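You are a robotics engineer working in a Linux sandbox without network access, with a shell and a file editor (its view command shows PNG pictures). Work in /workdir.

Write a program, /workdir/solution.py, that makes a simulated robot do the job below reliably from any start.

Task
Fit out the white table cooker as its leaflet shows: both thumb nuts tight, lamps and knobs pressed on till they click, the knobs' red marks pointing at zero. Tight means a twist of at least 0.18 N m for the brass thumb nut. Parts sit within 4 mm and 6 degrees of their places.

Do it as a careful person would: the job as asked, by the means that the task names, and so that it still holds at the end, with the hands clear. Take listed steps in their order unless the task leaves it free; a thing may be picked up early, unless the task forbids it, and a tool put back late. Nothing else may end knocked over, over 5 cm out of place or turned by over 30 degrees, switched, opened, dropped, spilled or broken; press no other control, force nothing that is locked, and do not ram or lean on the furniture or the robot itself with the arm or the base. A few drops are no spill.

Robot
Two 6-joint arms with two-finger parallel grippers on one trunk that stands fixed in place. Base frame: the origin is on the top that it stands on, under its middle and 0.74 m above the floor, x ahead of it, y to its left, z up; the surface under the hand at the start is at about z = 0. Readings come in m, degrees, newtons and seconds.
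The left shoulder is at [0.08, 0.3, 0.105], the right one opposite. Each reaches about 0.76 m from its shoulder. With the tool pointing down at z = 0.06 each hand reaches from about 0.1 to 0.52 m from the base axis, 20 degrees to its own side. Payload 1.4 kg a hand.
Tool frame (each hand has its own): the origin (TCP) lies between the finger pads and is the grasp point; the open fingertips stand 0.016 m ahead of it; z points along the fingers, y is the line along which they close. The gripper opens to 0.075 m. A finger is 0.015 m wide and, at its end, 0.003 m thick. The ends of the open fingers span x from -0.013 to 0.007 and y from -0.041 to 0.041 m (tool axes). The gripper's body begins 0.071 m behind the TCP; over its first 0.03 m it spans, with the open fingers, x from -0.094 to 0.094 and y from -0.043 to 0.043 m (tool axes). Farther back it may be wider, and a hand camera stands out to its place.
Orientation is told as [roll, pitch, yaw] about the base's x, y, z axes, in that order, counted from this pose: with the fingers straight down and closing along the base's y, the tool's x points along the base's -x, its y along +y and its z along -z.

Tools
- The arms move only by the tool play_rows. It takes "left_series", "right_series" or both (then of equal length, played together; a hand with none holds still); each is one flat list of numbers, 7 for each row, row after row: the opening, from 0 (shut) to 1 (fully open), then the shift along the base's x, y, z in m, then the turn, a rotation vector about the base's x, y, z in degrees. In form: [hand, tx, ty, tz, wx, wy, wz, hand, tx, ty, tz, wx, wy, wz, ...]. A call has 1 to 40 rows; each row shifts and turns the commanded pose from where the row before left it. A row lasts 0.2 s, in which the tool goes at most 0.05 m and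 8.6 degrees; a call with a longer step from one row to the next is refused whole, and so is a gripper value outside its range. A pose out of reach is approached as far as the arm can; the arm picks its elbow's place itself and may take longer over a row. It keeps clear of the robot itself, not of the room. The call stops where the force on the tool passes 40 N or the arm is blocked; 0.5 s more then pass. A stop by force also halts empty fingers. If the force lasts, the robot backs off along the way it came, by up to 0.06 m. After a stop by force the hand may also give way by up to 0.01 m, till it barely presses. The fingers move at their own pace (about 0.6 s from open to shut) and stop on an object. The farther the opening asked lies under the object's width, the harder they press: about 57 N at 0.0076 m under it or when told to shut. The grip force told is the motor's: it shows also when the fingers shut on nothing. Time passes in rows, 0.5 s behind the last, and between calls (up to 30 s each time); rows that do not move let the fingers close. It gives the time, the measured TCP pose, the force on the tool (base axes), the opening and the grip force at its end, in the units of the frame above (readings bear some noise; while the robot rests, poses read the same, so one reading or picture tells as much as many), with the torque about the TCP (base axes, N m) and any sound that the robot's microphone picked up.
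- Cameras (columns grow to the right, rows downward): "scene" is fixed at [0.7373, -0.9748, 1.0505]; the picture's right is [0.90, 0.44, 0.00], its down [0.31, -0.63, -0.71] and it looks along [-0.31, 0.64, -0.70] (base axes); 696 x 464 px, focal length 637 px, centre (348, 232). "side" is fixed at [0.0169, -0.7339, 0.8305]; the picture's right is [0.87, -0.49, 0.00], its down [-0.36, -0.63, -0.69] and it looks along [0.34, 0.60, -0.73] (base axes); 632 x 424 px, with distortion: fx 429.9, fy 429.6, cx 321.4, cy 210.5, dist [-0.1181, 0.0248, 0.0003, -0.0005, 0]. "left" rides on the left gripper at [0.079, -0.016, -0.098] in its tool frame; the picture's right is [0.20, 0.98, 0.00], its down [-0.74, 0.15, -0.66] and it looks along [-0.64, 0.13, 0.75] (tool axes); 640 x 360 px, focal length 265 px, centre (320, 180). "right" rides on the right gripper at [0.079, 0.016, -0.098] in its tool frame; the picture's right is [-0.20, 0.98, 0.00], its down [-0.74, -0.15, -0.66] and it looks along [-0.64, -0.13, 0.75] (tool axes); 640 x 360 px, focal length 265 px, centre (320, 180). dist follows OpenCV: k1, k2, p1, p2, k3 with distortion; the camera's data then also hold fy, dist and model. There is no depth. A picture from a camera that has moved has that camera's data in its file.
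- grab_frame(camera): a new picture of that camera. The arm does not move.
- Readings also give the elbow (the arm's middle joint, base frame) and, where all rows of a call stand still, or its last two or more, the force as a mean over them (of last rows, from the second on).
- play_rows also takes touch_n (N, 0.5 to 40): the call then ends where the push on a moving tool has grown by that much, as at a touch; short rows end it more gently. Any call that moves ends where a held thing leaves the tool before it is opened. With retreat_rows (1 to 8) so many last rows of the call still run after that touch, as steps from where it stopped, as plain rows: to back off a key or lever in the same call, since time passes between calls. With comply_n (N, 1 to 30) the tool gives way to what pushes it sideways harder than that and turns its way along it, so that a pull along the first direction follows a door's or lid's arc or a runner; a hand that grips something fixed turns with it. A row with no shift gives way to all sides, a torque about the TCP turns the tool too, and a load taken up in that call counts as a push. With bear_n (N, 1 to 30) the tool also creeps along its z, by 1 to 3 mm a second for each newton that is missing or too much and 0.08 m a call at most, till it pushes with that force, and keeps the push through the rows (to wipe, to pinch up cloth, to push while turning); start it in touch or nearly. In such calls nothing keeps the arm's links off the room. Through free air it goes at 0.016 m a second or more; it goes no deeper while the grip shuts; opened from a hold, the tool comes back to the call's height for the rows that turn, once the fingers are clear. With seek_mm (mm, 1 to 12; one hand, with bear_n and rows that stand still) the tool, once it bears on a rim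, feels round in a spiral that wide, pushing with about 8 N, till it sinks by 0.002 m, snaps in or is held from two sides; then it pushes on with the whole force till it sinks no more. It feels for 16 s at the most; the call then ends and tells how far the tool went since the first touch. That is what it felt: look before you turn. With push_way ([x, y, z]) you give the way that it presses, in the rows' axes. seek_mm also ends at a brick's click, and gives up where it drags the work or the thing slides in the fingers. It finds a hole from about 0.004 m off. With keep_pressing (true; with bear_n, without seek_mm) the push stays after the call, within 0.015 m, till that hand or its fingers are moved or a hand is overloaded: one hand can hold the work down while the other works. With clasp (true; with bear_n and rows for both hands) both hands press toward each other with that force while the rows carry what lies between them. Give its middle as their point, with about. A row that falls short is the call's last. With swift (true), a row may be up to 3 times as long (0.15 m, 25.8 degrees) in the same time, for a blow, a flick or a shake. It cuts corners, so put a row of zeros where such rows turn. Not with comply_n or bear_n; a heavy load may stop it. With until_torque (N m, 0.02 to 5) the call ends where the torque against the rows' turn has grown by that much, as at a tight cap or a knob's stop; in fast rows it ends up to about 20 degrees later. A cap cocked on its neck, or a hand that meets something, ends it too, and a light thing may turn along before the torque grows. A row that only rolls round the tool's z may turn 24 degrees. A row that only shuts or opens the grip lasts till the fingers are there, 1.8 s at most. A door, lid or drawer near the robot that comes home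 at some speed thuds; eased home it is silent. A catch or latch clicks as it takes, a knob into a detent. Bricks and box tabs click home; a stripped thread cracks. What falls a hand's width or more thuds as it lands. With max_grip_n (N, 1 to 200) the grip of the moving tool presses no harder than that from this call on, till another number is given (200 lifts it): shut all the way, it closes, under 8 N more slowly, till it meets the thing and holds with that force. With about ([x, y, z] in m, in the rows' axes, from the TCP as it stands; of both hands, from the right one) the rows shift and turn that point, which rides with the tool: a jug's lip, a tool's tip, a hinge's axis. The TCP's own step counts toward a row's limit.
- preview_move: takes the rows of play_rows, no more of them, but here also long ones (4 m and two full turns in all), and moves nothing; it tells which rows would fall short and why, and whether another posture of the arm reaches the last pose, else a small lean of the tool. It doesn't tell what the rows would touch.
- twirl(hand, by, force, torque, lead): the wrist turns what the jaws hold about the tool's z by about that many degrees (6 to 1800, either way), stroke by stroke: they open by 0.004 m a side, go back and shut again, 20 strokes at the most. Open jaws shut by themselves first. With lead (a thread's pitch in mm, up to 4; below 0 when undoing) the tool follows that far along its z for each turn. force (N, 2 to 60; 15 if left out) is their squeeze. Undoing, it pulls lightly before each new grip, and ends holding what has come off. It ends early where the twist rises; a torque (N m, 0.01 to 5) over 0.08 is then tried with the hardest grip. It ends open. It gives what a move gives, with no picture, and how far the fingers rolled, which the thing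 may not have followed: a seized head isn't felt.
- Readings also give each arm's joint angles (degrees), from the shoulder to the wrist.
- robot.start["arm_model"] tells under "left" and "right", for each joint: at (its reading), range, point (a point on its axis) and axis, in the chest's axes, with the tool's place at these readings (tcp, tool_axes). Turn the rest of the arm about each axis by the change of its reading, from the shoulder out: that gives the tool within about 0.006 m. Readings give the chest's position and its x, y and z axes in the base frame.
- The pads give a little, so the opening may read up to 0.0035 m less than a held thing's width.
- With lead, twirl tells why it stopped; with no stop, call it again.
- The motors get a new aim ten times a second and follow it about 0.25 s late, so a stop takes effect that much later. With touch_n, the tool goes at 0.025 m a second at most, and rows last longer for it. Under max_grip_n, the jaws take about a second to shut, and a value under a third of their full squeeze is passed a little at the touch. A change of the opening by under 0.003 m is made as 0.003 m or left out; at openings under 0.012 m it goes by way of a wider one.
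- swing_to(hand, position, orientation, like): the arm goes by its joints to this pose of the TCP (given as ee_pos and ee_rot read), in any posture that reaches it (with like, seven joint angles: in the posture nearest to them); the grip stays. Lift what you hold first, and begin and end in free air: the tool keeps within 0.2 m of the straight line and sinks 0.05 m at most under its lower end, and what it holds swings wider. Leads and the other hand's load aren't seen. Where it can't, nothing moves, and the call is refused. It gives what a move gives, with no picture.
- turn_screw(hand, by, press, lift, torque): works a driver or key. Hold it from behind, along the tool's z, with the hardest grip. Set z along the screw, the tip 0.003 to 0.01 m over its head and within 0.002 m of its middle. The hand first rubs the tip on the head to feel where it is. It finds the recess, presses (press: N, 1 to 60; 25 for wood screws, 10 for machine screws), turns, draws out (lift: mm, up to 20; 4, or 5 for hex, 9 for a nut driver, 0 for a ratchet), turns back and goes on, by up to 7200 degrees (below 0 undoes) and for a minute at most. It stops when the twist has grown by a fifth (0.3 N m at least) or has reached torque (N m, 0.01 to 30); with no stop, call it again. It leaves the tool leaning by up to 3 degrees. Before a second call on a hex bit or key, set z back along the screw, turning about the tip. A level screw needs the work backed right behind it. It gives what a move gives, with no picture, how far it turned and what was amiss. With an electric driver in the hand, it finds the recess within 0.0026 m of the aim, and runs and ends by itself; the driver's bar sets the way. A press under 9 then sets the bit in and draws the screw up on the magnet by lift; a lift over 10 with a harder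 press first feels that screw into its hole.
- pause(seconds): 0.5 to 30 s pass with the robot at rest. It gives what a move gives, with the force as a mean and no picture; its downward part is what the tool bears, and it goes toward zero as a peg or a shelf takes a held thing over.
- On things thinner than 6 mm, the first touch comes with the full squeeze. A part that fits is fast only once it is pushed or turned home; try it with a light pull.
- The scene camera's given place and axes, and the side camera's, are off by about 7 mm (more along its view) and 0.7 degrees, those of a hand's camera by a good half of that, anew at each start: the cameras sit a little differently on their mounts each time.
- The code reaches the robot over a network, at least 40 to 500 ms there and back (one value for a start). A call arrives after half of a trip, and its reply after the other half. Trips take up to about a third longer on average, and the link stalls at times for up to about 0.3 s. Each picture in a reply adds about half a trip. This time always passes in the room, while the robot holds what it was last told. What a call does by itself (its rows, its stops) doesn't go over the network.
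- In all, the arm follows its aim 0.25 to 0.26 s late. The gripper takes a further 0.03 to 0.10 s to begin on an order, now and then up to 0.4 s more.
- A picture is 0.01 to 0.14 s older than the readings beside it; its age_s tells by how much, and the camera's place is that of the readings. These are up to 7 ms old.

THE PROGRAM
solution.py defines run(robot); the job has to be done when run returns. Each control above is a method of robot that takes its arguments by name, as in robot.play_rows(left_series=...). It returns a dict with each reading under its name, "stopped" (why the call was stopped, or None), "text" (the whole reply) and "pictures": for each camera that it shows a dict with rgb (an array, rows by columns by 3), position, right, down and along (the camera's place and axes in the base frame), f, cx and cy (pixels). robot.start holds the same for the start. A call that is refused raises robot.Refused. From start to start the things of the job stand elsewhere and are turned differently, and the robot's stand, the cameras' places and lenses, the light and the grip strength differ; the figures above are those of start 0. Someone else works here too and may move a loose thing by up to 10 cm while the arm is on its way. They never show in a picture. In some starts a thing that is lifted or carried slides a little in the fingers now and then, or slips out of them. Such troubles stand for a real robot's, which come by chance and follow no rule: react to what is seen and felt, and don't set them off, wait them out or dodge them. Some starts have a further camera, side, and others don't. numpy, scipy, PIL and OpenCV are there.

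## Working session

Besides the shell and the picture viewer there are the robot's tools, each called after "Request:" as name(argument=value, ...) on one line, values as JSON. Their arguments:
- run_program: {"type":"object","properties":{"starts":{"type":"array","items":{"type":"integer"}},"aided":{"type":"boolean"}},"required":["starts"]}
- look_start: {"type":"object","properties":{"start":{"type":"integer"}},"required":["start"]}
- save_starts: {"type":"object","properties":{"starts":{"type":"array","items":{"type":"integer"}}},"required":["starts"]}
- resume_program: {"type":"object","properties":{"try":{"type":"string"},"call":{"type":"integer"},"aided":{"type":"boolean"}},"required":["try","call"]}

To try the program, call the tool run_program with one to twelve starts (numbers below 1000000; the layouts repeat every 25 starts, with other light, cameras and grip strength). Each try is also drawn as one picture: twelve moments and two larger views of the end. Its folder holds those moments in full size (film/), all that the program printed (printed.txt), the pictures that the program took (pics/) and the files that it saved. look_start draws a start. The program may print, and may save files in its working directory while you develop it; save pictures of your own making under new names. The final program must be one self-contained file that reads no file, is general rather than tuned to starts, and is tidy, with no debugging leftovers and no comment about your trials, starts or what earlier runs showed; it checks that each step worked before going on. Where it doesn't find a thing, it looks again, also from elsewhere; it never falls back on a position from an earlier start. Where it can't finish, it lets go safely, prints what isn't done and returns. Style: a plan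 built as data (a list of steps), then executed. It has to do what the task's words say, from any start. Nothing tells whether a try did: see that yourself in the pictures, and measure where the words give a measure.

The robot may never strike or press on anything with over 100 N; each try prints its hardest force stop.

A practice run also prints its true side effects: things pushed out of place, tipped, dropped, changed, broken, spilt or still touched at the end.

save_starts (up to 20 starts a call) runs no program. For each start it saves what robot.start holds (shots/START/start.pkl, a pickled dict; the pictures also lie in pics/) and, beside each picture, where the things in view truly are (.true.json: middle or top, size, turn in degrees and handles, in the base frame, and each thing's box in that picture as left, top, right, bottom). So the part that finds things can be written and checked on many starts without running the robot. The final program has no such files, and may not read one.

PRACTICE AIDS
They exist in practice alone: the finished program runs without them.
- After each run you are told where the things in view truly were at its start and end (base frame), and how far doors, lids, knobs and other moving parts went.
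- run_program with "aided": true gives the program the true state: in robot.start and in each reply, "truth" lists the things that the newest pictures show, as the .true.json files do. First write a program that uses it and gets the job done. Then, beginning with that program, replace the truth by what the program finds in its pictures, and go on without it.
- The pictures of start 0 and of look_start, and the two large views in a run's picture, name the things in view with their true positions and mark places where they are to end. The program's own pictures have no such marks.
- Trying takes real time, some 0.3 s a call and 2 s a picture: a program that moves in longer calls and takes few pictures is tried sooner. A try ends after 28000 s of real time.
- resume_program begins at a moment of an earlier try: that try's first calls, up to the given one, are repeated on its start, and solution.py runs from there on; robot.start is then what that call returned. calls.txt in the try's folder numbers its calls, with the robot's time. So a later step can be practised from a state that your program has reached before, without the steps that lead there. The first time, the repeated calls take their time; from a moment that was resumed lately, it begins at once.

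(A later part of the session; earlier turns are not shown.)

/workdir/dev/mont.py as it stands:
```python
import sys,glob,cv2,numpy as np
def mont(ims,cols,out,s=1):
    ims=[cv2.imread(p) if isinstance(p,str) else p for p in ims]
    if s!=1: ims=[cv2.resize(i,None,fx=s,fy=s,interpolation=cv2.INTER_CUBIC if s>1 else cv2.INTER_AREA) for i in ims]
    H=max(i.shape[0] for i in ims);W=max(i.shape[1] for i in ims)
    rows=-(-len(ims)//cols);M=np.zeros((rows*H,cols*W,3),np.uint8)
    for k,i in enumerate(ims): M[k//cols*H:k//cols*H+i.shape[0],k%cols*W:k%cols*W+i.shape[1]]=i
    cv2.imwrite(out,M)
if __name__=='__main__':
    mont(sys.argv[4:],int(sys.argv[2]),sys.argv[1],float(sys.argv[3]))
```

Request:
run_program(starts=[109,110,111,112,113,114,115,116,117,118])

```text
start 109: the program ran to its end; ended at 1784 s after 753 calls; force stops 0; side effects: none; picture: runs/024_start109/film.png
truly, at the start (base frame, m): table cooker pan middle [0.326, -0.01, 0.027], turned 90.0 degrees; support spring middle [0.356, -0.272, 0.018], turned -25.0 degrees; support spring middle [0.463, -0.427, 0.018], turned -46.0 degrees; support spring middle [0.355, -0.432, 0.018], turned 138.0 degrees; cooker element middle [0.229, -0.345, 0.023], turned 180.0 degrees; energy regulator middle [0.449, 0.402, 0.032], turned 90.0 degrees; support spring middle [0.413, -0.434, 0.018], turned -128.0 degrees; support spring middle [0.36, -0.365, 0.018], turned 137.0 degrees; support spring middle [0.246, -0.225, 0.007], turned 0.0 degrees; cooker element middle [0.239, 0.41, 0.023], turned 83.0 degrees; energy regulator middle [0.491, 0.318, 0.029], turned -41.0 degrees; porcelain terminal block middle [0.456, 0.237, 0.018], turned -148.0 degrees; suppressor capacitor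 middle [0.407, 0.248, 0.019], turned 90.0 degrees; control panel middle [0.131, -0.01, 0.026], turned 90.0 degrees; brass thumb nut middle [0.284, 0.248, 0.015], turned -147.0 degrees; control knob middle [0.381, 0.354, 0.017], turned 90.0 degrees
truly, at the end (base frame, m): table cooker pan middle [0.326, -0.01, 0.027], turned 90.0 degrees; support spring middle [0.286, 0.132, 0.018], turned 0.0 degrees; support spring middle [0.286, -0.154, 0.018], turned -41.0 degrees; support spring middle [0.365, 0.087, 0.018], turned 52.0 degrees; cooker element middle [0.298, -0.108, 0.043], turned -180.0 degrees; energy regulator middle [0.433, -0.108, 0.032], turned 90.0 degrees; support spring middle [0.286, -0.064, 0.018], turned -88.0 degrees; support spring middle [0.286, 0.042, 0.018], turned 112.0 degrees; support spring middle [0.365, -0.108, 0.018], turned -169.0 degrees; cooker element middle [0.302, 0.087, 0.043], turned 180.0 degrees; energy regulator middle [0.433, 0.088, 0.032], turned 90.0 degrees; porcelain terminal block middle [0.214, -0.01, 0.018], turned 90.0 degrees; suppressor capacitor middle [0.392, -0.01, 0.019], turned -90.0 degrees; control panel middle [0.433, -0.009, 0.037], turned 90.0 degrees; brass thumb nut middle [0.432, -0.176, 0.046], turned -107.0 degrees; control knob middle [0.433, -0.108, 0.052], turned 89.0 degrees
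open []
calls 753 sim 1784 real 2732 cpu 157

start 110: the program ran to its end; ended at 1569 s after 690 calls; force stops 0; side effects: none; picture: runs/024_start110/film.png
truly, at the start (base frame, m): table cooker pan middle [0.326, -0.01, 0.027], turned 90.0 degrees; support spring middle [0.45, -0.31, 0.018], turned 156.0 degrees; support spring middle [0.354, -0.312, 0.018], turned -29.0 degrees; support spring middle [0.486, -0.399, 0.01], turned 177.0 degrees; cooker element middle [0.229, -0.345, 0.023], turned 180.0 degrees; energy regulator middle [0.488, 0.425, 0.029], turned -8.0 degrees; support spring middle [0.357, -0.358, 0.018], turned 113.0 degrees; support spring middle [0.361, -0.391, 0.018], turned 102.0 degrees; support spring middle [0.381, -0.443, 0.018], turned -55.0 degrees; cooker element middle [0.229, 0.33, 0.023], turned 180.0 degrees; energy regulator middle [0.487, 0.355, 0.029], turned -108.0 degrees; porcelain terminal block middle [0.463, 0.232, 0.018], turned 28.0 degrees; suppressor capacitor middle [0.407, 0.248, 0.019], turned 90.0 degrees; control panel middle [0.131, -0.01, 0.026], turned 90.0 degrees; brass thumb nut middle [0.359, 0.244, 0.015], turned -90.0 degrees; control knob middle [0.381, 0.354, 0.017], turned 90.0 degrees
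truly, at the end (base frame, m): table cooker pan middle [0.326, -0.01, 0.027], turned 90.0 degrees; support spring middle [0.285, 0.042, 0.018], turned -144.0 degrees; support spring middle [0.285, 0.133, 0.018], turned 86.0 degrees; support spring middle [0.364, -0.108, 0.018], turned -104.0 degrees; cooker element middle [0.3, -0.108, 0.043], turned -179.0 degrees; energy regulator middle [0.433, -0.108, 0.032], turned 90.0 degrees; support spring middle [0.364, 0.089, 0.018], turned -91.0 degrees; support spring middle [0.285, -0.063, 0.018], turned -132.0 degrees; support spring middle [0.285, -0.153, 0.018], turned 142.0 degrees; cooker element middle [0.3, 0.09, 0.043], turned 180.0 degrees; energy regulator middle [0.433, 0.087, 0.032], turned 90.0 degrees; porcelain terminal block middle [0.214, -0.009, 0.018], turned -90.0 degrees; suppressor capacitor middle [0.391, -0.01, 0.019], turned 91.0 degrees; control panel middle [0.432, -0.011, 0.037], turned 90.0 degrees; brass thumb nut middle [0.432, -0.176, 0.046], turned -134.0 degrees; control knob middle [0.433, -0.108, 0.052], turned 91.0 degrees
fit right regulator: the fingers do not get down round the energy regulator
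fit right thumb nut: the thumb nut was not where it had been
open []
calls 690 sim 1569 real 2486 cpu 154

start 111: the program ran to its end; ended at 2034 s after 1004 calls; force stops 0; side effects: none; picture: runs/024_start111/film.png
truly, at the start (base frame, m): table cooker pan middle [0.34, -0.013, 0.027], turned 91.0 degrees; support spring middle [0.393, -0.334, 0.018], turned 59.0 degrees; support spring middle [0.376, -0.444, 0.018], turned 90.0 degrees; support spring middle [0.444, -0.228, 0.007], turned -1.0 degrees; cooker element middle [0.229, -0.345, 0.023], turned 180.0 degrees; energy regulator middle [0.449, 0.402, 0.032], turned 90.0 degrees; support spring middle [0.471, -0.355, 0.018], turned -148.0 degrees; support spring middle [0.392, -0.248, 0.018], turned -13.0 degrees; support spring middle [0.355, -0.39, 0.018], turned 165.0 degrees; cooker element middle [0.229, 0.33, 0.023], turned 180.0 degrees; energy regulator middle [0.449, 0.328, 0.032], turned 90.0 degrees; porcelain terminal block middle [0.484, 0.235, 0.016], turned -136.0 degrees; suppressor capacitor middle [0.407, 0.248, 0.019], turned 90.0 degrees; control panel middle [0.14, 0.014, 0.026], turned 91.0 degrees; brass thumb nut middle [0.352, 0.212, 0.012], turned -7.0 degrees; control knob middle [0.381, 0.354, 0.017], turned 90.0 degrees
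truly, at the end (base frame, m): table cooker pan middle [0.34, -0.013, 0.027], turned 91.0 degrees; support spring middle [0.299, 0.04, 0.018], turned 125.0 degrees; support spring middle [0.301, -0.156, 0.018], turned 104.0 degrees; support spring middle [0.379, -0.111, 0.018], turned 133.0 degrees; cooker element middle [0.315, -0.113, 0.043], turned -179.0 degrees; energy regulator middle [0.444, 0.086, 0.032], turned 91.0 degrees; support spring middle [0.376, 0.086, 0.018], turned -79.0 degrees; support spring middle [0.297, 0.131, 0.018], turned -139.0 degrees; support spring middle [0.3, -0.067, 0.018], turned 159.0 degrees; cooker element middle [0.314, 0.086, 0.043], turned -180.0 degrees; energy regulator middle [0.447, -0.109, 0.032], turned 89.0 degrees; porcelain terminal block middle [0.228, -0.015, 0.018], turned -89.0 degrees; suppressor capacitor middle [0.405, -0.012, 0.019], turned 90.0 degrees; control panel middle [0.446, -0.011, 0.037], turned 90.0 degrees; brass thumb nut middle [0.444, 0.155, 0.046], turned -76.0 degrees; control knob middle [0.447, -0.109, 0.052], turned 93.0 degrees
fit terminal block: the fingers do not get down round the terminal block
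fit terminal block: the fingers do not get down round the terminal block
fit right thumb nut: the fingers do not get down round the thumb nut
fit right thumb nut: the fingers do not get down round the thumb nut
tighten right thumb nut: the nut still turns
fit red lamp: the red lamp was not where it had been
fit red lamp: the fingers do not get down round the red lamp
press left knob: the left knob does not snap in
open []
calls 1004 sim 2034 real 3172 cpu 192

start 112: the program ran to its end; ended at 1885 s after 954 calls; force stops 0; side effects: none; picture: runs/024_start112/film.png
truly, at the start (base frame, m): table cooker pan middle [0.326, -0.01, 0.027], turned 90.0 degrees; support spring middle [0.353, -0.327, 0.018], turned 10.0 degrees; support spring middle [0.493, -0.379, 0.007], turned 88.0 degrees; support spring middle [0.43, -0.228, 0.007], turned -1.0 degrees; cooker element middle [0.229, -0.345, 0.023], turned 180.0 degrees; energy regulator middle [0.45, 0.43, 0.032], turned -176.0 degrees; support spring middle [0.349, -0.406, 0.018], turned -146.0 degrees; support spring middle [0.484, -0.413, 0.01], turned -98.0 degrees; support spring middle [0.442, -0.403, 0.018], turned -174.0 degrees; cooker element middle [0.229, 0.33, 0.023], turned 180.0 degrees; energy regulator middle [0.487, 0.319, 0.029], turned -107.0 degrees; porcelain terminal block middle [0.456, 0.254, 0.018], turned 90.0 degrees; suppressor capacitor middle [0.292, 0.451, 0.008], turned 170.0 degrees; control panel middle [0.131, -0.01, 0.026], turned 90.0 degrees; brass thumb nut middle [0.399, 0.251, 0.015], turned 14.0 degrees; control knob middle [0.381, 0.354, 0.017], turned 90.0 degrees
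truly, at the end (base frame, m): table cooker pan middle [0.326, -0.01, 0.027], turned 90.0 degrees; support spring middle [0.286, 0.133, 0.018], turned -66.0 degrees; support spring middle [0.363, -0.108, 0.018], turned 83.0 degrees; cooker element middle [0.3, -0.109, 0.043], turned 178.0 degrees; energy regulator middle [0.433, -0.109, 0.032], turned 90.0 degrees; support spring middle [0.285, 0.042, 0.018], turned 158.0 degrees; support spring middle [0.285, -0.063, 0.018], turned 53.0 degrees; support spring middle [0.363, 0.087, 0.018], turned -172.0 degrees; cooker element middle [0.301, 0.088, 0.043], turned -179.0 degrees; energy regulator middle [0.432, 0.088, 0.032], turned 90.0 degrees; porcelain terminal block middle [0.214, -0.009, 0.018], turned -91.0 degrees; suppressor capacitor middle [0.392, -0.01, 0.019], turned -89.0 degrees; control panel middle [0.433, -0.01, 0.037], turned 90.0 degrees; brass thumb nut middle [0.432, -0.176, 0.046], turned -48.0 degrees; control knob middle [0.433, -0.109, 0.052], turned 90.0 degrees; orange pilot lamp middle [0.433, -0.038, 0.036], turned 15.0 degrees
fit left regulator: the part does not go into its place
tighten left thumb nut: the nut still turns
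open []
calls 954 sim 1885 real 3121 cpu 185

start 113: the program ran to its end; ended at 1786 s after 794 calls; force stops 0; side effects: none; picture: runs/024_start113/film.png
truly, at the start (base frame, m): table cooker pan middle [0.326, -0.01, 0.027], turned 90.0 degrees; support spring middle [0.417, -0.335, 0.018], turned 95.0 degrees; support spring middle [0.439, -0.224, 0.007], turned 175.0 degrees; support spring middle [0.355, -0.353, 0.018], turned -75.0 degrees; cooker element middle [0.229, -0.345, 0.023], turned 180.0 degrees; energy regulator middle [0.449, 0.402, 0.032], turned 90.0 degrees; support spring middle [0.366, -0.315, 0.018], turned 17.0 degrees; support spring middle [0.445, -0.385, 0.018], turned -160.0 degrees; support spring middle [0.486, -0.295, 0.01], turned -72.0 degrees; cooker element middle [0.229, 0.33, 0.023], turned 180.0 degrees; energy regulator middle [0.449, 0.328, 0.032], turned 90.0 degrees; porcelain terminal block middle [0.464, 0.275, 0.018], turned -166.0 degrees; suppressor capacitor middle [0.482, 0.215, 0.011], turned 0.0 degrees; control panel middle [0.131, -0.01, 0.026], turned 90.0 degrees; brass thumb nut middle [0.359, 0.244, 0.015], turned -90.0 degrees; control knob middle [0.396, 0.345, 0.017], turned -83.0 degrees
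truly, at the end (base frame, m): table cooker pan middle [0.326, -0.01, 0.027], turned 90.0 degrees; support spring middle [0.364, 0.088, 0.018], turned -70.0 degrees; support spring middle [0.363, -0.108, 0.018], turned 174.0 degrees; support spring middle [0.285, -0.062, 0.018], turned 114.0 degrees; cooker element middle [0.299, -0.109, 0.043], turned -179.0 degrees; energy regulator middle [0.431, 0.088, 0.032], turned 90.0 degrees; support spring middle [0.286, 0.133, 0.018], turned -141.0 degrees; support spring middle [0.285, -0.153, 0.018], turned -138.0 degrees; support spring middle [0.285, 0.042, 0.018], turned 37.0 degrees; cooker element middle [0.298, 0.087, 0.043], turned -179.0 degrees; energy regulator middle [0.431, -0.107, 0.032], turned 90.0 degrees; porcelain terminal block middle [0.214, -0.009, 0.018], turned 89.0 degrees; suppressor capacitor middle [0.391, -0.01, 0.019], turned -90.0 degrees; control panel middle [0.431, -0.01, 0.037], turned 90.0 degrees; brass thumb nut middle [0.432, -0.176, 0.046], turned 60.0 degrees; control knob middle [0.431, -0.107, 0.052], turned 90.0 degrees
tighten left thumb nut: the nut still turns
open []
calls 794 sim 1786 real 2827 cpu 160

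start 114: the program ran to its end; ended at 2059 s after 858 calls; force stops 0; side effects: none; picture: runs/024_start114/film.png
truly, at the start (base frame, m): table cooker pan middle [0.326, -0.01, 0.027], turned 90.0 degrees; support spring middle [0.361, -0.455, 0.01], turned 89.0 degrees; support spring middle [0.493, -0.316, 0.007], turned 90.0 degrees; support spring middle [0.394, -0.388, 0.018], turned -104.0 degrees; cooker element middle [0.229, -0.345, 0.023], turned 180.0 degrees; energy regulator middle [0.486, 0.396, 0.029], turned -103.0 degrees; support spring middle [0.407, -0.444, 0.018], turned -131.0 degrees; support spring middle [0.43, -0.355, 0.018], turned 57.0 degrees; support spring middle [0.349, -0.235, 0.01], turned 87.0 degrees; cooker element middle [0.23, 0.33, 0.023], turned -178.0 degrees; energy regulator middle [0.45, 0.336, 0.032], turned 92.0 degrees; porcelain terminal block middle [0.46, 0.262, 0.018], turned 92.0 degrees; suppressor capacitor middle [0.403, 0.278, 0.019], turned 173.0 degrees; control panel middle [0.129, -0.004, 0.026], turned 92.0 degrees; brass thumb nut middle [0.424, 0.224, 0.01], turned -111.0 degrees; control knob middle [0.381, 0.359, 0.017], turned 92.0 degrees
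truly, at the end (base frame, m): table cooker pan middle [0.326, -0.01, 0.027], turned 90.0 degrees; support spring middle [0.286, -0.063, 0.018], turned -80.0 degrees; support spring middle [0.363, 0.088, 0.018], turned 152.0 degrees; cooker element middle [0.3, -0.11, 0.043], turned 180.0 degrees; energy regulator middle [0.432, 0.089, 0.032], turned 90.0 degrees; support spring middle [0.285, -0.154, 0.018], turned -144.0 degrees; cooker element middle [0.298, 0.088, 0.043], turned 179.0 degrees; energy regulator middle [0.432, -0.108, 0.032], turned 90.0 degrees; porcelain terminal block middle [0.214, -0.009, 0.018], turned -90.0 degrees; suppressor capacitor middle [0.391, -0.009, 0.019], turned 90.0 degrees; control panel middle [0.432, -0.011, 0.037], turned 90.0 degrees; brass thumb nut middle [0.432, 0.156, 0.046], turned -177.0 degrees; control knob middle [0.432, -0.108, 0.052], turned 90.0 degrees; orange pilot lamp middle [0.432, -0.039, 0.036], turned -120.0 degrees; brass thumb nut middle [0.432, -0.176, 0.046], turned -148.0 degrees; control knob middle [0.432, 0.089, 0.052], turned 89.0 degrees
fit orange lamp: the fingers do not get down round the orange lamp
fit left knob: the knob was not where it had been
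open []
calls 858 sim 2059 real 3059 cpu 178

start 115: the program ran to its end; ended at 2012 s after 938 calls; force stops 0; side effects: none; picture: runs/024_start115/film.png
truly, at the start (base frame, m): table cooker pan middle [0.349, -0.008, 0.027], turned 89.0 degrees; support spring middle [0.385, -0.361, 0.018], turned -95.0 degrees; support spring middle [0.415, -0.307, 0.018], turned 137.0 degrees; support spring middle [0.445, -0.465, 0.007], turned 179.0 degrees; cooker element middle [0.229, -0.345, 0.023], turned 180.0 degrees; energy regulator middle [0.439, 0.382, 0.032], turned 2.0 degrees; support spring middle [0.387, -0.235, 0.01], turned -172.0 degrees; support spring middle [0.485, -0.36, 0.01], turned 73.0 degrees; support spring middle [0.402, -0.462, 0.007], turned 0.0 degrees; cooker element middle [0.229, 0.33, 0.023], turned 180.0 degrees; energy regulator middle [0.449, 0.328, 0.032], turned 90.0 degrees; porcelain terminal block middle [0.481, 0.261, 0.017], turned -123.0 degrees; suppressor capacitor middle [0.493, 0.393, 0.008], turned -134.0 degrees; control panel middle [0.14, 0.0, 0.026], turned 90.0 degrees; brass thumb nut middle [0.359, 0.244, 0.015], turned -90.0 degrees; control knob middle [0.381, 0.354, 0.017], turned 90.0 degrees
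truly, at the end (base frame, m): table cooker pan middle [0.349, -0.008, 0.027], turned 89.0 degrees; support spring middle [0.387, 0.09, 0.018], turned -79.0 degrees; support spring middle [0.309, 0.046, 0.018], turned 52.0 degrees; support spring middle [0.385, -0.106, 0.018], turned -117.0 degrees; cooker element middle [0.322, -0.105, 0.043], turned 180.0 degrees; energy regulator middle [0.455, 0.09, 0.032], turned 88.0 degrees; support spring middle [0.307, -0.061, 0.018], turned -144.0 degrees; support spring middle [0.306, -0.151, 0.018], turned 67.0 degrees; cooker element middle [0.323, 0.09, 0.043], turned 178.0 degrees; energy regulator middle [0.454, -0.107, 0.032], turned 89.0 degrees; porcelain terminal block middle [0.236, -0.006, 0.018], turned -90.0 degrees; suppressor capacitor middle [0.415, -0.008, 0.019], turned -91.0 degrees; control panel middle [0.455, -0.009, 0.037], turned 89.0 degrees; brass thumb nut middle [0.453, -0.175, 0.046], turned -148.0 degrees; control knob middle [0.454, -0.107, 0.052], turned 89.0 degrees; orange pilot lamp middle [0.454, -0.037, 0.036], turned 12.0 degrees
fit control panel: the part cannot be held as its place needs
tighten left thumb nut: the nut still turns
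open []
calls 938 sim 2012 real 3149 cpu 196

start 116: the program ran to its end; ended at 1519 s after 778 calls; force stops 0; side effects: none; picture: runs/024_start116/film.png
truly, at the start (base frame, m): table cooker pan middle [0.341, -0.003, 0.027], turned 93.0 degrees; support spring middle [0.411, -0.308, 0.018], turned 165.0 degrees; support spring middle [0.406, -0.421, 0.018], turned 138.0 degrees; support spring middle [0.359, -0.351, 0.018], turned 52.0 degrees; cooker element middle [0.229, -0.345, 0.023], turned 180.0 degrees; energy regulator middle [0.462, 0.424, 0.032], turned 15.0 degrees; support spring middle [0.458, -0.408, 0.018], turned -159.0 degrees; support spring middle [0.361, -0.454, 0.01], turned 90.0 degrees; support spring middle [0.486, -0.276, 0.01], turned -38.0 degrees; cooker element middle [0.229, 0.33, 0.023], turned 180.0 degrees; energy regulator middle [0.47, 0.349, 0.032], turned -176.0 degrees; porcelain terminal block middle [0.407, 0.308, 0.018], turned -179.0 degrees; suppressor capacitor middle [0.407, 0.248, 0.019], turned 90.0 degrees; control panel middle [0.131, -0.01, 0.026], turned 90.0 degrees; brass thumb nut middle [0.359, 0.244, 0.015], turned -90.0 degrees; control knob middle [0.381, 0.354, 0.017], turned 90.0 degrees
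truly, at the end (base frame, m): table cooker pan middle [0.341, -0.003, 0.027], turned 93.0 degrees; support spring middle [0.298, 0.047, 0.018], turned -91.0 degrees; support spring middle [0.304, -0.058, 0.018], turned -72.0 degrees; support spring middle [0.374, 0.096, 0.018], turned -124.0 degrees; cooker element middle [0.321, -0.103, 0.043], turned -179.0 degrees; energy regulator middle [0.442, 0.101, 0.032], turned 92.0 degrees; support spring middle [0.309, -0.149, 0.018], turned 46.0 degrees; support spring middle [0.384, -0.099, 0.018], turned -79.0 degrees; support spring middle [0.294, 0.137, 0.018], turned 46.0 degrees; cooker element middle [0.31, 0.092, 0.043], turned -177.0 degrees; energy regulator middle [0.454, -0.095, 0.032], turned 93.0 degrees; porcelain terminal block middle [0.229, -0.009, 0.018], turned 93.0 degrees; suppressor capacitor middle [0.407, 0.001, 0.019], turned -87.0 degrees; control panel middle [0.447, 0.002, 0.037], turned 93.0 degrees; brass thumb nut middle [0.457, -0.163, 0.046], turned 34.0 degrees; control knob middle [0.454, -0.095, 0.052], turned 94.0 degrees
tighten left thumb nut: the nut still turns
fit red lamp: the part cannot be held as its place needs
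point left knob: too many indices for array: array is 1-dimensional, but 2 were indexed
point left knob: too many indices for array: array is 1-dimensional, but 2 were indexed
point left knob: too many indices for array: array is 1-dimensional, but 2 were indexed
point left knob: too many indices for array: array is 1-dimensional, but 2 were indexed
point left knob: too many indices for array: array is 1-dimensional, but 2 were indexed
point left knob: too many indices for array: array is 1-dimensional, but 2 were indexed
point left knob: too many indices for array: array is 1-dimensional, but 2 were indexed
point left knob: too many indices for array: array is 1-dimensional, but 2 were indexed
point left knob: too many indices for array: array is 1-dimensional, but 2 were indexed
point left knob: too many indices for array: array is 1-dimensional, but 2 were indexed
point left knob: too many indices for array: array is 1-dimensional, but 2 were indexed
point left knob: too many indices for array: array is 1-dimensional, but 2 were indexed
Traceback (most recent call last):
  File "/workdir/dev/drive.py", line 29, in run
    job.leave()
    ~~~~~~~~~^^
  File "/workdir/src/k_job.py", line 211, in leave
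    hand.park(Terrain(self.things))
    ~~~~~~~~~^^^^^^^^^^^^^^^^^^^^^^
  File "/workdir/src/g_hand.py", line 232, in park
    self.travel(self.arm.tool(self.ready(20)), terrain, last=0.3)
    ~~~~~~~~~~~^^^^^^^^^^^^^^^^^^^^^^^^^^^^^^^^^^^^^^^^^^^^^^^^^^
  File "/workdir/src/g_hand.py", line 205, in travel
    self.follow(self.rise(here, low + 5 * MM))
    ~~~~~~~~~~~^^^^^^^^^^^^^^^^^^^^^^^^^^^^^^^
  File "/workdir/src/g_hand.py", line 137, in follow
    sizes = np.maximum(np.linalg.norm(steps[:, :3], axis=1) / 0.036, np.linalg.norm(steps[:, 3:], axis=1) / 0.11)
                                      ~~~~~^^^^^^^
IndexError: too many indices for array: array is 1-dimensional, but 2 were indexed
calls 778 sim 1519 real 2546 cpu 153

start 117: the program ran to its end; ended at 2268 s after 1053 calls; force stops 0; side effects: none; picture: runs/024_start117/film.png
truly, at the start (base frame, m): table cooker pan middle [0.35, 0.001, 0.027], turned 90.0 degrees; support spring middle [0.493, -0.287, 0.007], turned -94.0 degrees; support spring middle [0.492, -0.346, 0.007], turned -90.0 degrees; support spring middle [0.37, -0.315, 0.018], turned 100.0 degrees; cooker element middle [0.229, -0.345, 0.023], turned 180.0 degrees; energy regulator middle [0.461, 0.447, 0.029], turned 73.0 degrees; support spring middle [0.49, -0.447, 0.007], turned 68.0 degrees; support spring middle [0.347, -0.273, 0.018], turned -23.0 degrees; support spring middle [0.354, -0.352, 0.018], turned 47.0 degrees; cooker element middle [0.229, 0.33, 0.023], turned 180.0 degrees; energy regulator middle [0.485, 0.37, 0.03], turned -54.0 degrees; porcelain terminal block middle [0.459, 0.293, 0.018], turned 136.0 degrees; suppressor capacitor middle [0.407, 0.248, 0.019], turned 90.0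 degrees; control panel middle [0.134, -0.031, 0.026], turned 98.0 degrees; brass thumb nut middle [0.359, 0.244, 0.015], turned -90.0 degrees; control knob middle [0.381, 0.354, 0.017], turned 90.0 degrees
truly, at the end (base frame, m): table cooker pan middle [0.35, 0.001, 0.027], turned 90.0 degrees; support spring middle [0.31, -0.053, 0.018], turned -111.0 degrees; support spring middle [0.31, -0.143, 0.018], turned -37.0 degrees; support spring middle [0.31, 0.052, 0.018], turned 51.0 degrees; cooker element middle [0.325, -0.098, 0.043], turned 178.0 degrees; support spring middle [0.389, -0.097, 0.018], turned 53.0 degrees; support spring middle [0.309, 0.143, 0.018], turned 26.0 degrees; support spring middle [0.387, 0.098, 0.018], turned -68.0 degrees; cooker element middle [0.325, 0.098, 0.043], turned -180.0 degrees; energy regulator middle [0.456, -0.097, 0.032], turned 90.0 degrees; porcelain terminal block middle [0.238, 0.001, 0.018], turned 90.0 degrees; suppressor capacitor middle [0.417, 0.001, 0.019], turned -90.0 degrees; control panel middle [0.457, 0.001, 0.037], turned 91.0 degrees; brass thumb nut middle [0.455, 0.167, 0.046], turned 17.0 degrees; control knob middle [0.456, -0.097, 0.052], turned 90.0 degrees; orange pilot lamp middle [0.457, -0.027, 0.036], turned 162.0 degrees
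fit right thumb nut: the fingers do not get down round the thumb nut
tighten right thumb nut: the nut still turns
fit orange lamp: the fingers do not get down round the orange lamp
fit red lamp: the red lamp was not where it had been
fit red lamp: the fingers do not get down round the red lamp
fit right knob: the fingers do not get down round the knob
open []
calls 1053 sim 2268 real 3540 cpu 228

start 118: the program ran to its end; ended at 849 s after 403 calls; force stops 0; side effects: none; picture: runs/024_start118/film.png
truly, at the start (base frame, m): table cooker pan middle [0.326, -0.01, 0.027], turned 90.0 degrees; support spring middle [0.469, -0.226, 0.007], turned -180.0 degrees; support spring middle [0.434, -0.343, 0.018], turned -178.0 degrees; support spring middle [0.354, -0.361, 0.018], turned 54.0 degrees; cooker element middle [0.229, -0.345, 0.023], turned 180.0 degrees; energy regulator middle [0.449, 0.402, 0.032], turned 90.0 degrees; support spring middle [0.326, -0.452, 0.01], turned 156.0 degrees; support spring middle [0.274, -0.452, 0.01], turned 61.0 degrees; support spring middle [0.396, -0.415, 0.018], turned 94.0 degrees; cooker element middle [0.229, 0.33, 0.023], turned 180.0 degrees; energy regulator middle [0.465, 0.298, 0.032], turned -1.0 degrees; porcelain terminal block middle [0.425, 0.239, 0.018], turned -133.0 degrees; suppressor capacitor middle [0.472, 0.444, 0.011], turned -178.0 degrees; control panel middle [0.131, -0.01, 0.026], turned 90.0 degrees; brass thumb nut middle [0.359, 0.244, 0.015], turned -90.0 degrees; control knob middle [0.381, 0.354, 0.017], turned 90.0 degrees
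truly, at the end (base frame, m): table cooker pan middle [0.326, -0.01, 0.027], turned 90.0 degrees; support spring middle [0.337, -0.143, 0.015], turned -106.0 degrees; support spring middle [0.285, 0.132, 0.018], turned -13.0 degrees; support spring middle [0.285, 0.044, 0.018], turned 128.0 degrees; cooker element middle [0.229, -0.345, 0.023], turned 180.0 degrees; energy regulator middle [0.449, 0.402, 0.032], turned 90.0 degrees; support spring middle [0.286, -0.154, 0.018], turned -22.0 degrees; support spring middle [0.286, -0.063, 0.018], turned -114.0 degrees; support spring middle [0.365, 0.088, 0.018], turned 10.0 degrees; cooker element middle [0.229, 0.33, 0.023], turned 180.0 degrees; energy regulator middle [0.465, 0.298, 0.032], turned -1.0 degrees; porcelain terminal block middle [0.425, 0.239, 0.018], turned -133.0 degrees; suppressor capacitor middle [0.472, 0.444, 0.011], turned -178.0 degrees; control panel middle [0.131, -0.01, 0.026], turned 90.0 degrees; brass thumb nut middle [0.359, 0.244, 0.015], turned -90.0 degrees; control knob middle [0.381, 0.354, 0.017], turned 90.0 degrees
fit spring 6: the support spring was not where it had been
fit spring 6: the support spring was not where it had been
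fit spring 6: the support spring was not where it had been
fit spring 6: the support spring lay otherwise than it had seemed
fit spring 6: the support spring was not where it had been
fit spring 6: the support spring was not where it had been
fit spring 6: the fingers do not get down round the support spring
fit spring 6: the fingers do not get down round the support spring
fit spring 6: the support spring was not where it had been
fit spring 6: the fingers do not get down round the support spring
fit spring 6: the support spring was not where it had been
fit spring 6: the support spring was not where it had been
open [5, 6, 7, 8, 9, 10, 11, 12, 13, 14, 15, 16, 17, 18, 19, 20, 21, 22, 23, 24, 25, 26, 27, 28, 29, 30]
calls 403 sim 848 real 1731 cpu 199
```

```bash
cd /workdir; cat dev/t.sh; awk '/===== 5 /{p=1} p' runs/024_start118/trace.txt | cut -c1-210 | head -90
```

```text
# t.sh run-glob from-step [lines] [extra exclusion]: filtered trace
f=$(ls -d /workdir/runs/$1 | tail -1)/trace.txt
awk -v s="===== $2 " 'index($0,s){p=1} p' $f | grep -v "${4:-pan sup\|in hand}" | head -${3:-40} | cut -c1-${W:-210}
 153 ===== 5 fit spring 6 try 1 t 318 real 552
 159 inspect support spring (np.float64(0.38), '[8.3 -19.7 -0.1 | -13.3 -3.3 166.9]', array([ 0.986,  0.165, -0.   ])) ['#29', '#30', '#31']
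 159 plan support spring ['-9.00 right', '-9.00 left', '0.14 right'] tilt 6
 161 track support spring sup 0.56/0.58 n 29 mean 4.7 merit 1.04 moved [-0.4 1.5 -0.0 | 0.0 -0.0 0.2] #32
 162 grip off [-2.4 -0.7 1.5 | 0.3 -0.0 0.2]
 164 grip off [1.3 0.3 1.9 | 0.1 0.1 0.1]
 165 width 13.5 of 15.0 force 28 [2.4 0.2 2.0 | 0.2 0.1 0.1]
 167 track support spring sup 0.46/0.61 n 14 mean 4.3 merit 1.03 moved [0.1 -1.1 0.4 | -0.9 -0.0 -0.0] #33
 167 in hand 1 [-1.1 -0.1 -0.4 | 0.1 -0.9 0.1]
 167 goal quality -9.0
 167 stopover [np.float64(1.0), np.float64(0.0)] [ 0.331 -0.146  0.015]
 172 track support spring sup 0.79/0.78 n 46 mean 0.6 merit 0.84 moved [1.5 -0.2 -0.0 | -0.0 -0.0 0.7] #34
 172 plan support spring ['-8.75 right', '-8.75 left', '0.60 right', '0.60 left'] tilt 23
 174 track support spring sup 0.84/0.82 n 40 mean 0.2 merit 0.86 moved [0.5 0.9 -0.1 | 0.0 0.0 -0.8] #35
 180 inspect support spring None ['#36', '#37', '#38']
 192 rescan [ 0.323 -0.143] missing ['support spring'] ['#39', '#40', '#41', '#42', '#43', '#44']
 192 TROUBLE the support spring was not where it had been 
 192 ===== 5 fit spring 6 try 2 t 391 real 654
 204 rescan [ 0.391 -0.369] missing [] ['#45', '#46', '#47', '#48', '#49', '#50']
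 210 inspect support spring None ['#51', '#52', '#53']
 222 rescan [ 0.272 -0.557] missing [] ['#54', '#55', '#56', '#57', '#58', '#59']
 222 TROUBLE the support spring was not where it had been 
 222 ===== 5 fit spring 6 try 3 t 447 real 848
 222 plan support spring ['1.50 right', '-9.00 left'] tilt 0
 224 track support spring sup 0.09/0.08 n 52 mean 5.9 merit 0.67 moved [-1.8 -0.3 0.0 | 0.0 -0.0 0.4] #60
 230 inspect support spring None ['#61', '#62', '#63']
 242 rescan [ 0.215 -0.644] missing [] ['#64', '#65', '#66', '#67', '#68', '#69']
 242 TROUBLE the support spring was not where it had been 
 242 ===== 5 fit spring 6 try 4 t 485 real 1105
 242 plan support spring ['1.49 right', '-9.00 left'] tilt 7
 244 track support spring sup 0.03/0.21 n 32 mean 5.6 merit 0.66 moved [3.9 -9.4 0.0 | 0.0 0.0 -0.0] #70
 250 inspect support spring (np.float64(0.25), '[-6.2 -6.0 7.2 | 55.0 76.7 52.4]', array([1.   , 0.021, 0.   ])) ['#71', '#72', '#73']
 250 TROUBLE the support spring lay otherwise than it had seemed 
 250 ===== 5 fit spring 6 try 5 t 508 real 1188
 250 plan support spring ['-9.00 right', '-9.00 left', '0.65 right'] tilt 23
 252 track support spring sup 0.07/0.08 n 41 mean 5.9 merit 0.66 moved [-0.7 0.7 0.0 | -0.0 -0.0 -0.4] #74
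 258 inspect support spring None ['#75', '#76', '#77']
 270 rescan [ 0.129 -0.763] missing [] ['#78', '#79', '#80', '#81', '#82', '#83']
 270 TROUBLE the support spring was not where it had been 
 270 ===== 5 fit spring 6 try 6 t 555 real 1266
 276 inspect support spring None ['#84', '#85', '#86']
 288 rescan [ 0.134 -0.77 ] missing [] ['#87', '#88', '#89', '#90', '#91', '#92']
 288 TROUBLE the support spring was not where it had been 
 288 ===== 5 fit spring 6 try 7 t 584 real 1316
 294 inspect support spring (np.float64(0.23), '[-0.9 -0.1 0.0 | -1.1 0.0 -1.2]', array([ 1.   ,  0.017, -0.   ])) ['#93', '#94', '#95']
 294 plan support spring ['0.27 right', '-9.00 left', '0.67 right'] tilt 23
 295 BIAS RESET [ 0.318  0.367  1.163 -1.213 -2.706 -0.318]
 296 track support spring sup 0.52/0.36 n 29 mean 5.5 merit 1.07 moved [-0.0 -0.6 0.0 | 0.0 -0.0 0.8] #96
 297 grip off [23.8 4.8 -41.1 | -2.7 5.6 -1.7]
 299 grip off [13.9 7.7 -41.3 | -3.1 3.7 -0.5]
 301 grip off [13.2 8.5 -42.4 | -4.0 2.6 -0.9]
 302 TROUBLE the fingers do not get down round the support spring 
 302 ===== 5 fit spring 6 try 8 t 637 real 1392
 309 inspect support spring (np.float64(0.21), '[-1.8 1.8 -0.0 | -1.1 0.1 -1.2]', array([0.999, 0.036, 0.   ])) ['#97', '#98', '#99']
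 309 plan support spring ['-9.00 right', '-9.00 left', '0.52 right'] tilt 23
 311 track support spring sup 0.31/0.30 n 59 mean 5.7 merit 0.88 moved [-0.9 -1.3 -0.0 | -0.0 -0.0 0.6] #100
 312 grip off [-20.8 0.2 -43.1 | 2.8 -2.0 -0.6]
 314 grip off [-4.9 14.8 -9.3 | -2.4 -0.2 1.3]
 316 grip off [-2.9 15.6 -8.2 | -2.7 -0.0 1.4]
 317 TROUBLE the fingers do not get down round the support spring 
 317 ===== 5 fit spring 6 try 9 t 669 real 1433
 323 inspect support spring None ['#101', '#102', '#103']
 335 rescan [ 0.142 -0.772] missing [] ['#104', '#105', '#106', '#107', '#108', '#109']
 335 TROUBLE the support spring was not where it had been 
 335 ===== 5 fit spring 6 try 10 t 696 real 1497
 341 inspect support spring (np.float64(0.22), '[-0.4 0.6 0.0 | -1.4 0.1 -1.0]', array([0.999, 0.039, 0.   ])) ['#110', '#111', '#112']
 341 plan support spring ['-9.00 right', '-9.00 left', '0.60 right'] tilt 23
 342 BIAS RESET [ 0.313  1.277  0.945 -0.367 -2.776 -0.188]
 343 track support spring sup 0.29/0.02 n 14 mean 5.6 merit 0.84 moved [-0.1 -2.1 0.0 | 0.0 0.0 -1.3] #113
 344 grip off [15.5 9.4 -35.1 | -2.5 3.3 -0.8]
 346 grip off [12.5 7.0 -37.0 | -2.9 1.8 -1.0]
 348 grip off [12.3 10.6 -37.3 | -3.1 2.5 -0.8]
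 349 TROUBLE the fingers do not get down round the support spring 
 349 ===== 5 fit spring 6 try 11 t 744 real 1557
 357 inspect support spring None ['#114', '#115', '#116']
 369 rescan [ 0.156 -0.774] missing ['support spring'] ['#117', '#118', '#119', '#120', '#121', '#122']
 369 TROUBLE the support spring was not where it had been 
 369 ===== 5 fit spring 6 try 12 t 773 real 1614
 381 rescan [ 0.391 -0.369] missing [] ['#123', '#124', '#125', '#126', '#127', '#128']
 381 plan support spring ['1.50 right', '-9.00 left'] tilt 0
 384 track support spring sup 0.02/0.02 n 59 mean 6.0 merit 0.62 moved [-1.0 0.2 0.0 | 0.0 -0.0 0.1] #129
 390 inspect support spring None ['#130', '#131', '#132']
 402 rescan [ 0.339 -0.548] missing [] ['#133', '#134', '#135', '#136', '#137', '#138']
 402 TROUBLE the support spring was not where it had been 
 403 ===== end
```

```bash
cd /workdir; awk '/===== 27 /{p=1} p' runs/024_start116/trace.txt | cut -c1-210 | head -70
```

```text
 733 ===== 27 fit left knob try 1 t 1444 real 2420
 733 plan knob ['-9.00 right', '1.30 left'] tilt 7
 736 track knob sup 0.85/0.85 n 115 mean 4.9 merit 1.34 moved [-1.4 -0.3 -0.1 | 0.0 0.0 -1.1] #173
 736 marks knob own 215/45 best 215/45
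 737 grip off [-1.1 2.4 0.6 | -0.1 -0.0 -0.3]
 738 width 32.5 of 34.0 force 30 [-0.3 3.6 2.6 | -0.3 0.3 -0.1]
 740 track knob sup 0.89/0.90 n 70 mean 4.8 merit 1.37 moved [0.8 0.9 -0.1 | 0.1 -0.4 -1.7] #174
 740 in hand 1 [-1.3 0.1 -0.1 | -0.0 -0.4 1.7]
 740 goal quality 1.46
 742 pan sup 0.88 n 153 [-0.0 0.1 -0.3 | -0.0 -0.0 0.0]
 742 track knob sup 0.87/0.87 n 69 mean 1.4 merit 1.00 moved [0.1 1.0 0.3 | 0.2 -0.4 -1.8] #175
 742 in hand 1 [-1.0 0.1 -0.5 | 0.1 -0.3 1.8]
 746 dab 0 hover [0.7 0.5 8.5] aim [0. 0.] landed [ -0.2  -0.2 -10.4] [-0.   1.1  0.1] [-1.1, 0.9, 1.2]
 748 pan sup 0.76 n 87 [0.4 -0.2 0.4 | -0.1 -0.0 0.0]
 748 track knob sup 0.92/0.92 n 68 mean 1.3 merit 1.03 moved [0.2 1.1 0.4 | 1.3 -0.8 -2.7] #176
 748 in hand 1 [-1.1 0.0 -0.5 | 0.1 -1.4 2.7]
 748 seen [-0.2 -0.5 -0.4 | 0.7 -0.4 -1.0] high -0.1 early 0 IN
 751 pan sup 0.85 n 160 [0.7 0.1 1.1 | -0.0 -0.1 0.1]
 751 track knob sup 0.82/0.82 n 115 mean 1.5 merit 0.95 moved [-0.1 -1.1 -0.1 | 0.0 -0.0 1.5] #177
 751 CHECK left knob [-0.1 -1.1 -0.1 | 0.0 -0.0 1.5]
 751 marks knob own 207/45 best 207/45
 751 ===== 28 press left knob try 1 t 1468 real 2462
 753 pan sup 0.91 n 277 [0.2 -0.6 0.3 | -0.1 -0.1 0.0]
 755 push 8 0 [0.1 0.8 -0.6 | -0.1 0.2 0.3] [0.6, 0.0, 6.1]
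 756 HEARD snap
 756 push 14 0 [-2.0 0.5 -3.6 | -0.1 0.9 0.1] [0.7, -1.5, 11.4]
 759 pan sup 0.92 n 282 [1.8 1.6 1.4 | 0.1 -0.3 0.3]
 759 track knob sup 0.91/0.91 n 80 mean 2.2 merit 1.13 moved [0.2 -0.2 -0.3 | 0.0 -0.0 2.7] #178
 759 CHECK left knob [0.2 -0.2 -0.3 | 0.0 -0.0 2.7]
 759 marks knob own 162/43 best 162/43
 765 pan sup 0.77 n 217 [-0.1 1.2 0.5 | -0.0 0.1 -0.0]
 765 track knob sup 0.15/0.77 n 112 mean 1.6 merit 0.85 moved [0.4 -2.2 -0.9 | 0.0 -0.1 2.8] #179
 765 CHECK left knob [0.4 -2.2 -0.9 | 0.0 -0.1 2.8]
 765 marks knob own 155/34 best 155/34
 765 pan sup 0.97 n 15 [-0.0 -0.2 -0.1 | -0.0 0.0 -0.0]
 765 track knob sup 0.92/0.94 n 110 mean 0.6 merit 0.98 moved [-0.7 -0.6 -0.2 | 0.0 -0.0 2.6] #180
 765 CHECK left knob [-0.7 -0.6 -0.2 | 0.0 -0.0 2.6]
 765 marks knob own 254/57 best 254/57
 765 pan sup 0.93 n 117 [-0.0 0.0 -0.3 | 0.0 0.1 -0.1]
 765 track knob sup 0.84/0.84 n 110 mean 1.1 merit 0.93 moved [-0.4 -1.2 0.4 | 0.1 -0.0 2.3] #181
 765 CHECK left knob [-0.4 -1.2 0.4 | 0.1 -0.0 2.3]
 765 marks knob own 217/45 best 217/45
 765 ===== 29 point left knob try 1 t 1496 real 2510
 771 pan sup 0.94 n 117 [-0.1 -0.2 -0.7 | -0.0 0.1 -0.1]
 771 track knob sup 0.86/0.86 n 110 mean 1.1 merit 0.94 moved [-0.4 -1.4 0.5 | 0.1 -0.0 2.3] #182
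 771 CHECK left knob [-0.4 -1.4 0.5 | 0.1 -0.0 2.3]
 771 marks knob own 228/45 best 228/45
 771 pan sup 0.97 n 17 [0.2 0.1 0.3 | 0.0 -0.0 -0.0]
 771 track knob sup 0.90/0.96 n 98 mean 0.3 merit 0.97 moved [-0.5 -0.5 -0.1 | 0.0 -0.0 2.6] #183
 771 CHECK left knob [-0.5 -0.5 -0.1 | 0.0 -0.0 2.6]
 771 marks knob own 263/57 best 263/57
 771 pan sup 0.76 n 233 [0.7 1.3 0.3 | -0.1 0.0 -0.1]
 771 track knob sup 0.72/0.83 n 129 mean 1.5 merit 0.92 moved [0.3 -1.9 -0.8 | -0.0 -0.0 2.8] #184
 771 CHECK left knob [0.3 -1.9 -0.8 | -0.0 -0.0 2.8]
 771 marks knob own 146/33 best 146/33
 771 MARK OFF 2.8
 772 BIAS RESET [ 0.024  0.569 -1.324  2.818 -0.032  0.144]
 773 pan sup 0.57 n 150 [-0.4 -0.3 0.1 | -0.1 0.1 -0.0]
 774 straddle left 245 tilt 0 [1.5 1.1 -3.5 | 0.4 0.6 0.8]
 776 turned [1.3 1.2 -0.3 | 0.0 0.6 -1.4] 0.08
 778 TROUBLE too many indices for array: array is 1-dimensional, but 2 were indexed Traceback (most recent call last):
  File "/workdir/src/k_job.py", line 192, in execute
    getattr(self, action)(*slots)
    ~~~~~~~~~~~~~~~~~~~~~^^^^^^^^
  File "/workdir/src/k_job.py", line 394, in point
    off = self.confirm(slot, [], slot.travel * (("press", slot) in self.done))[5]
          ~~~~~~~~~~~~^^^^^^^^^^^^^^^^^^^^^^^^^^^^^^^^^^^^^^^^^^^^^^^^^^^^^^^^
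  File "/workdir/src/k_job.py", line 333, in confirm
    views = self.look(points, 3, max(0.11, slot.kind.shape.reach)) if closer else views
            ~~~~~~~~~^^^^^^^^^^^^^^^^^^^^^^^^^^^^^^^^^^^^^^^^^^^^^
```

```bash
cd /workdir; export OMP_NUM_THREADS=1; cat dev/m.py; python3 dev/m.py 024_start118 5 1 32-38 51-53 60-63 70
```

```text
# montage of debug crops: run-dir cols scale numbers...
import sys; sys.path.insert(0,'/workdir/dev')
from mont import mont
import glob
d=glob.glob('/workdir/runs/'+sys.argv[1])[0];N=[]
for a in sys.argv[4:]:
    N+=list(range(int(a.split('-')[0]),int(a.split('-')[-1])+1))
mont([f'{d}/dbg/{n}.jpg' for n in N],int(sys.argv[2]),'/workdir/v/a.png',float(sys.argv[3]))
```

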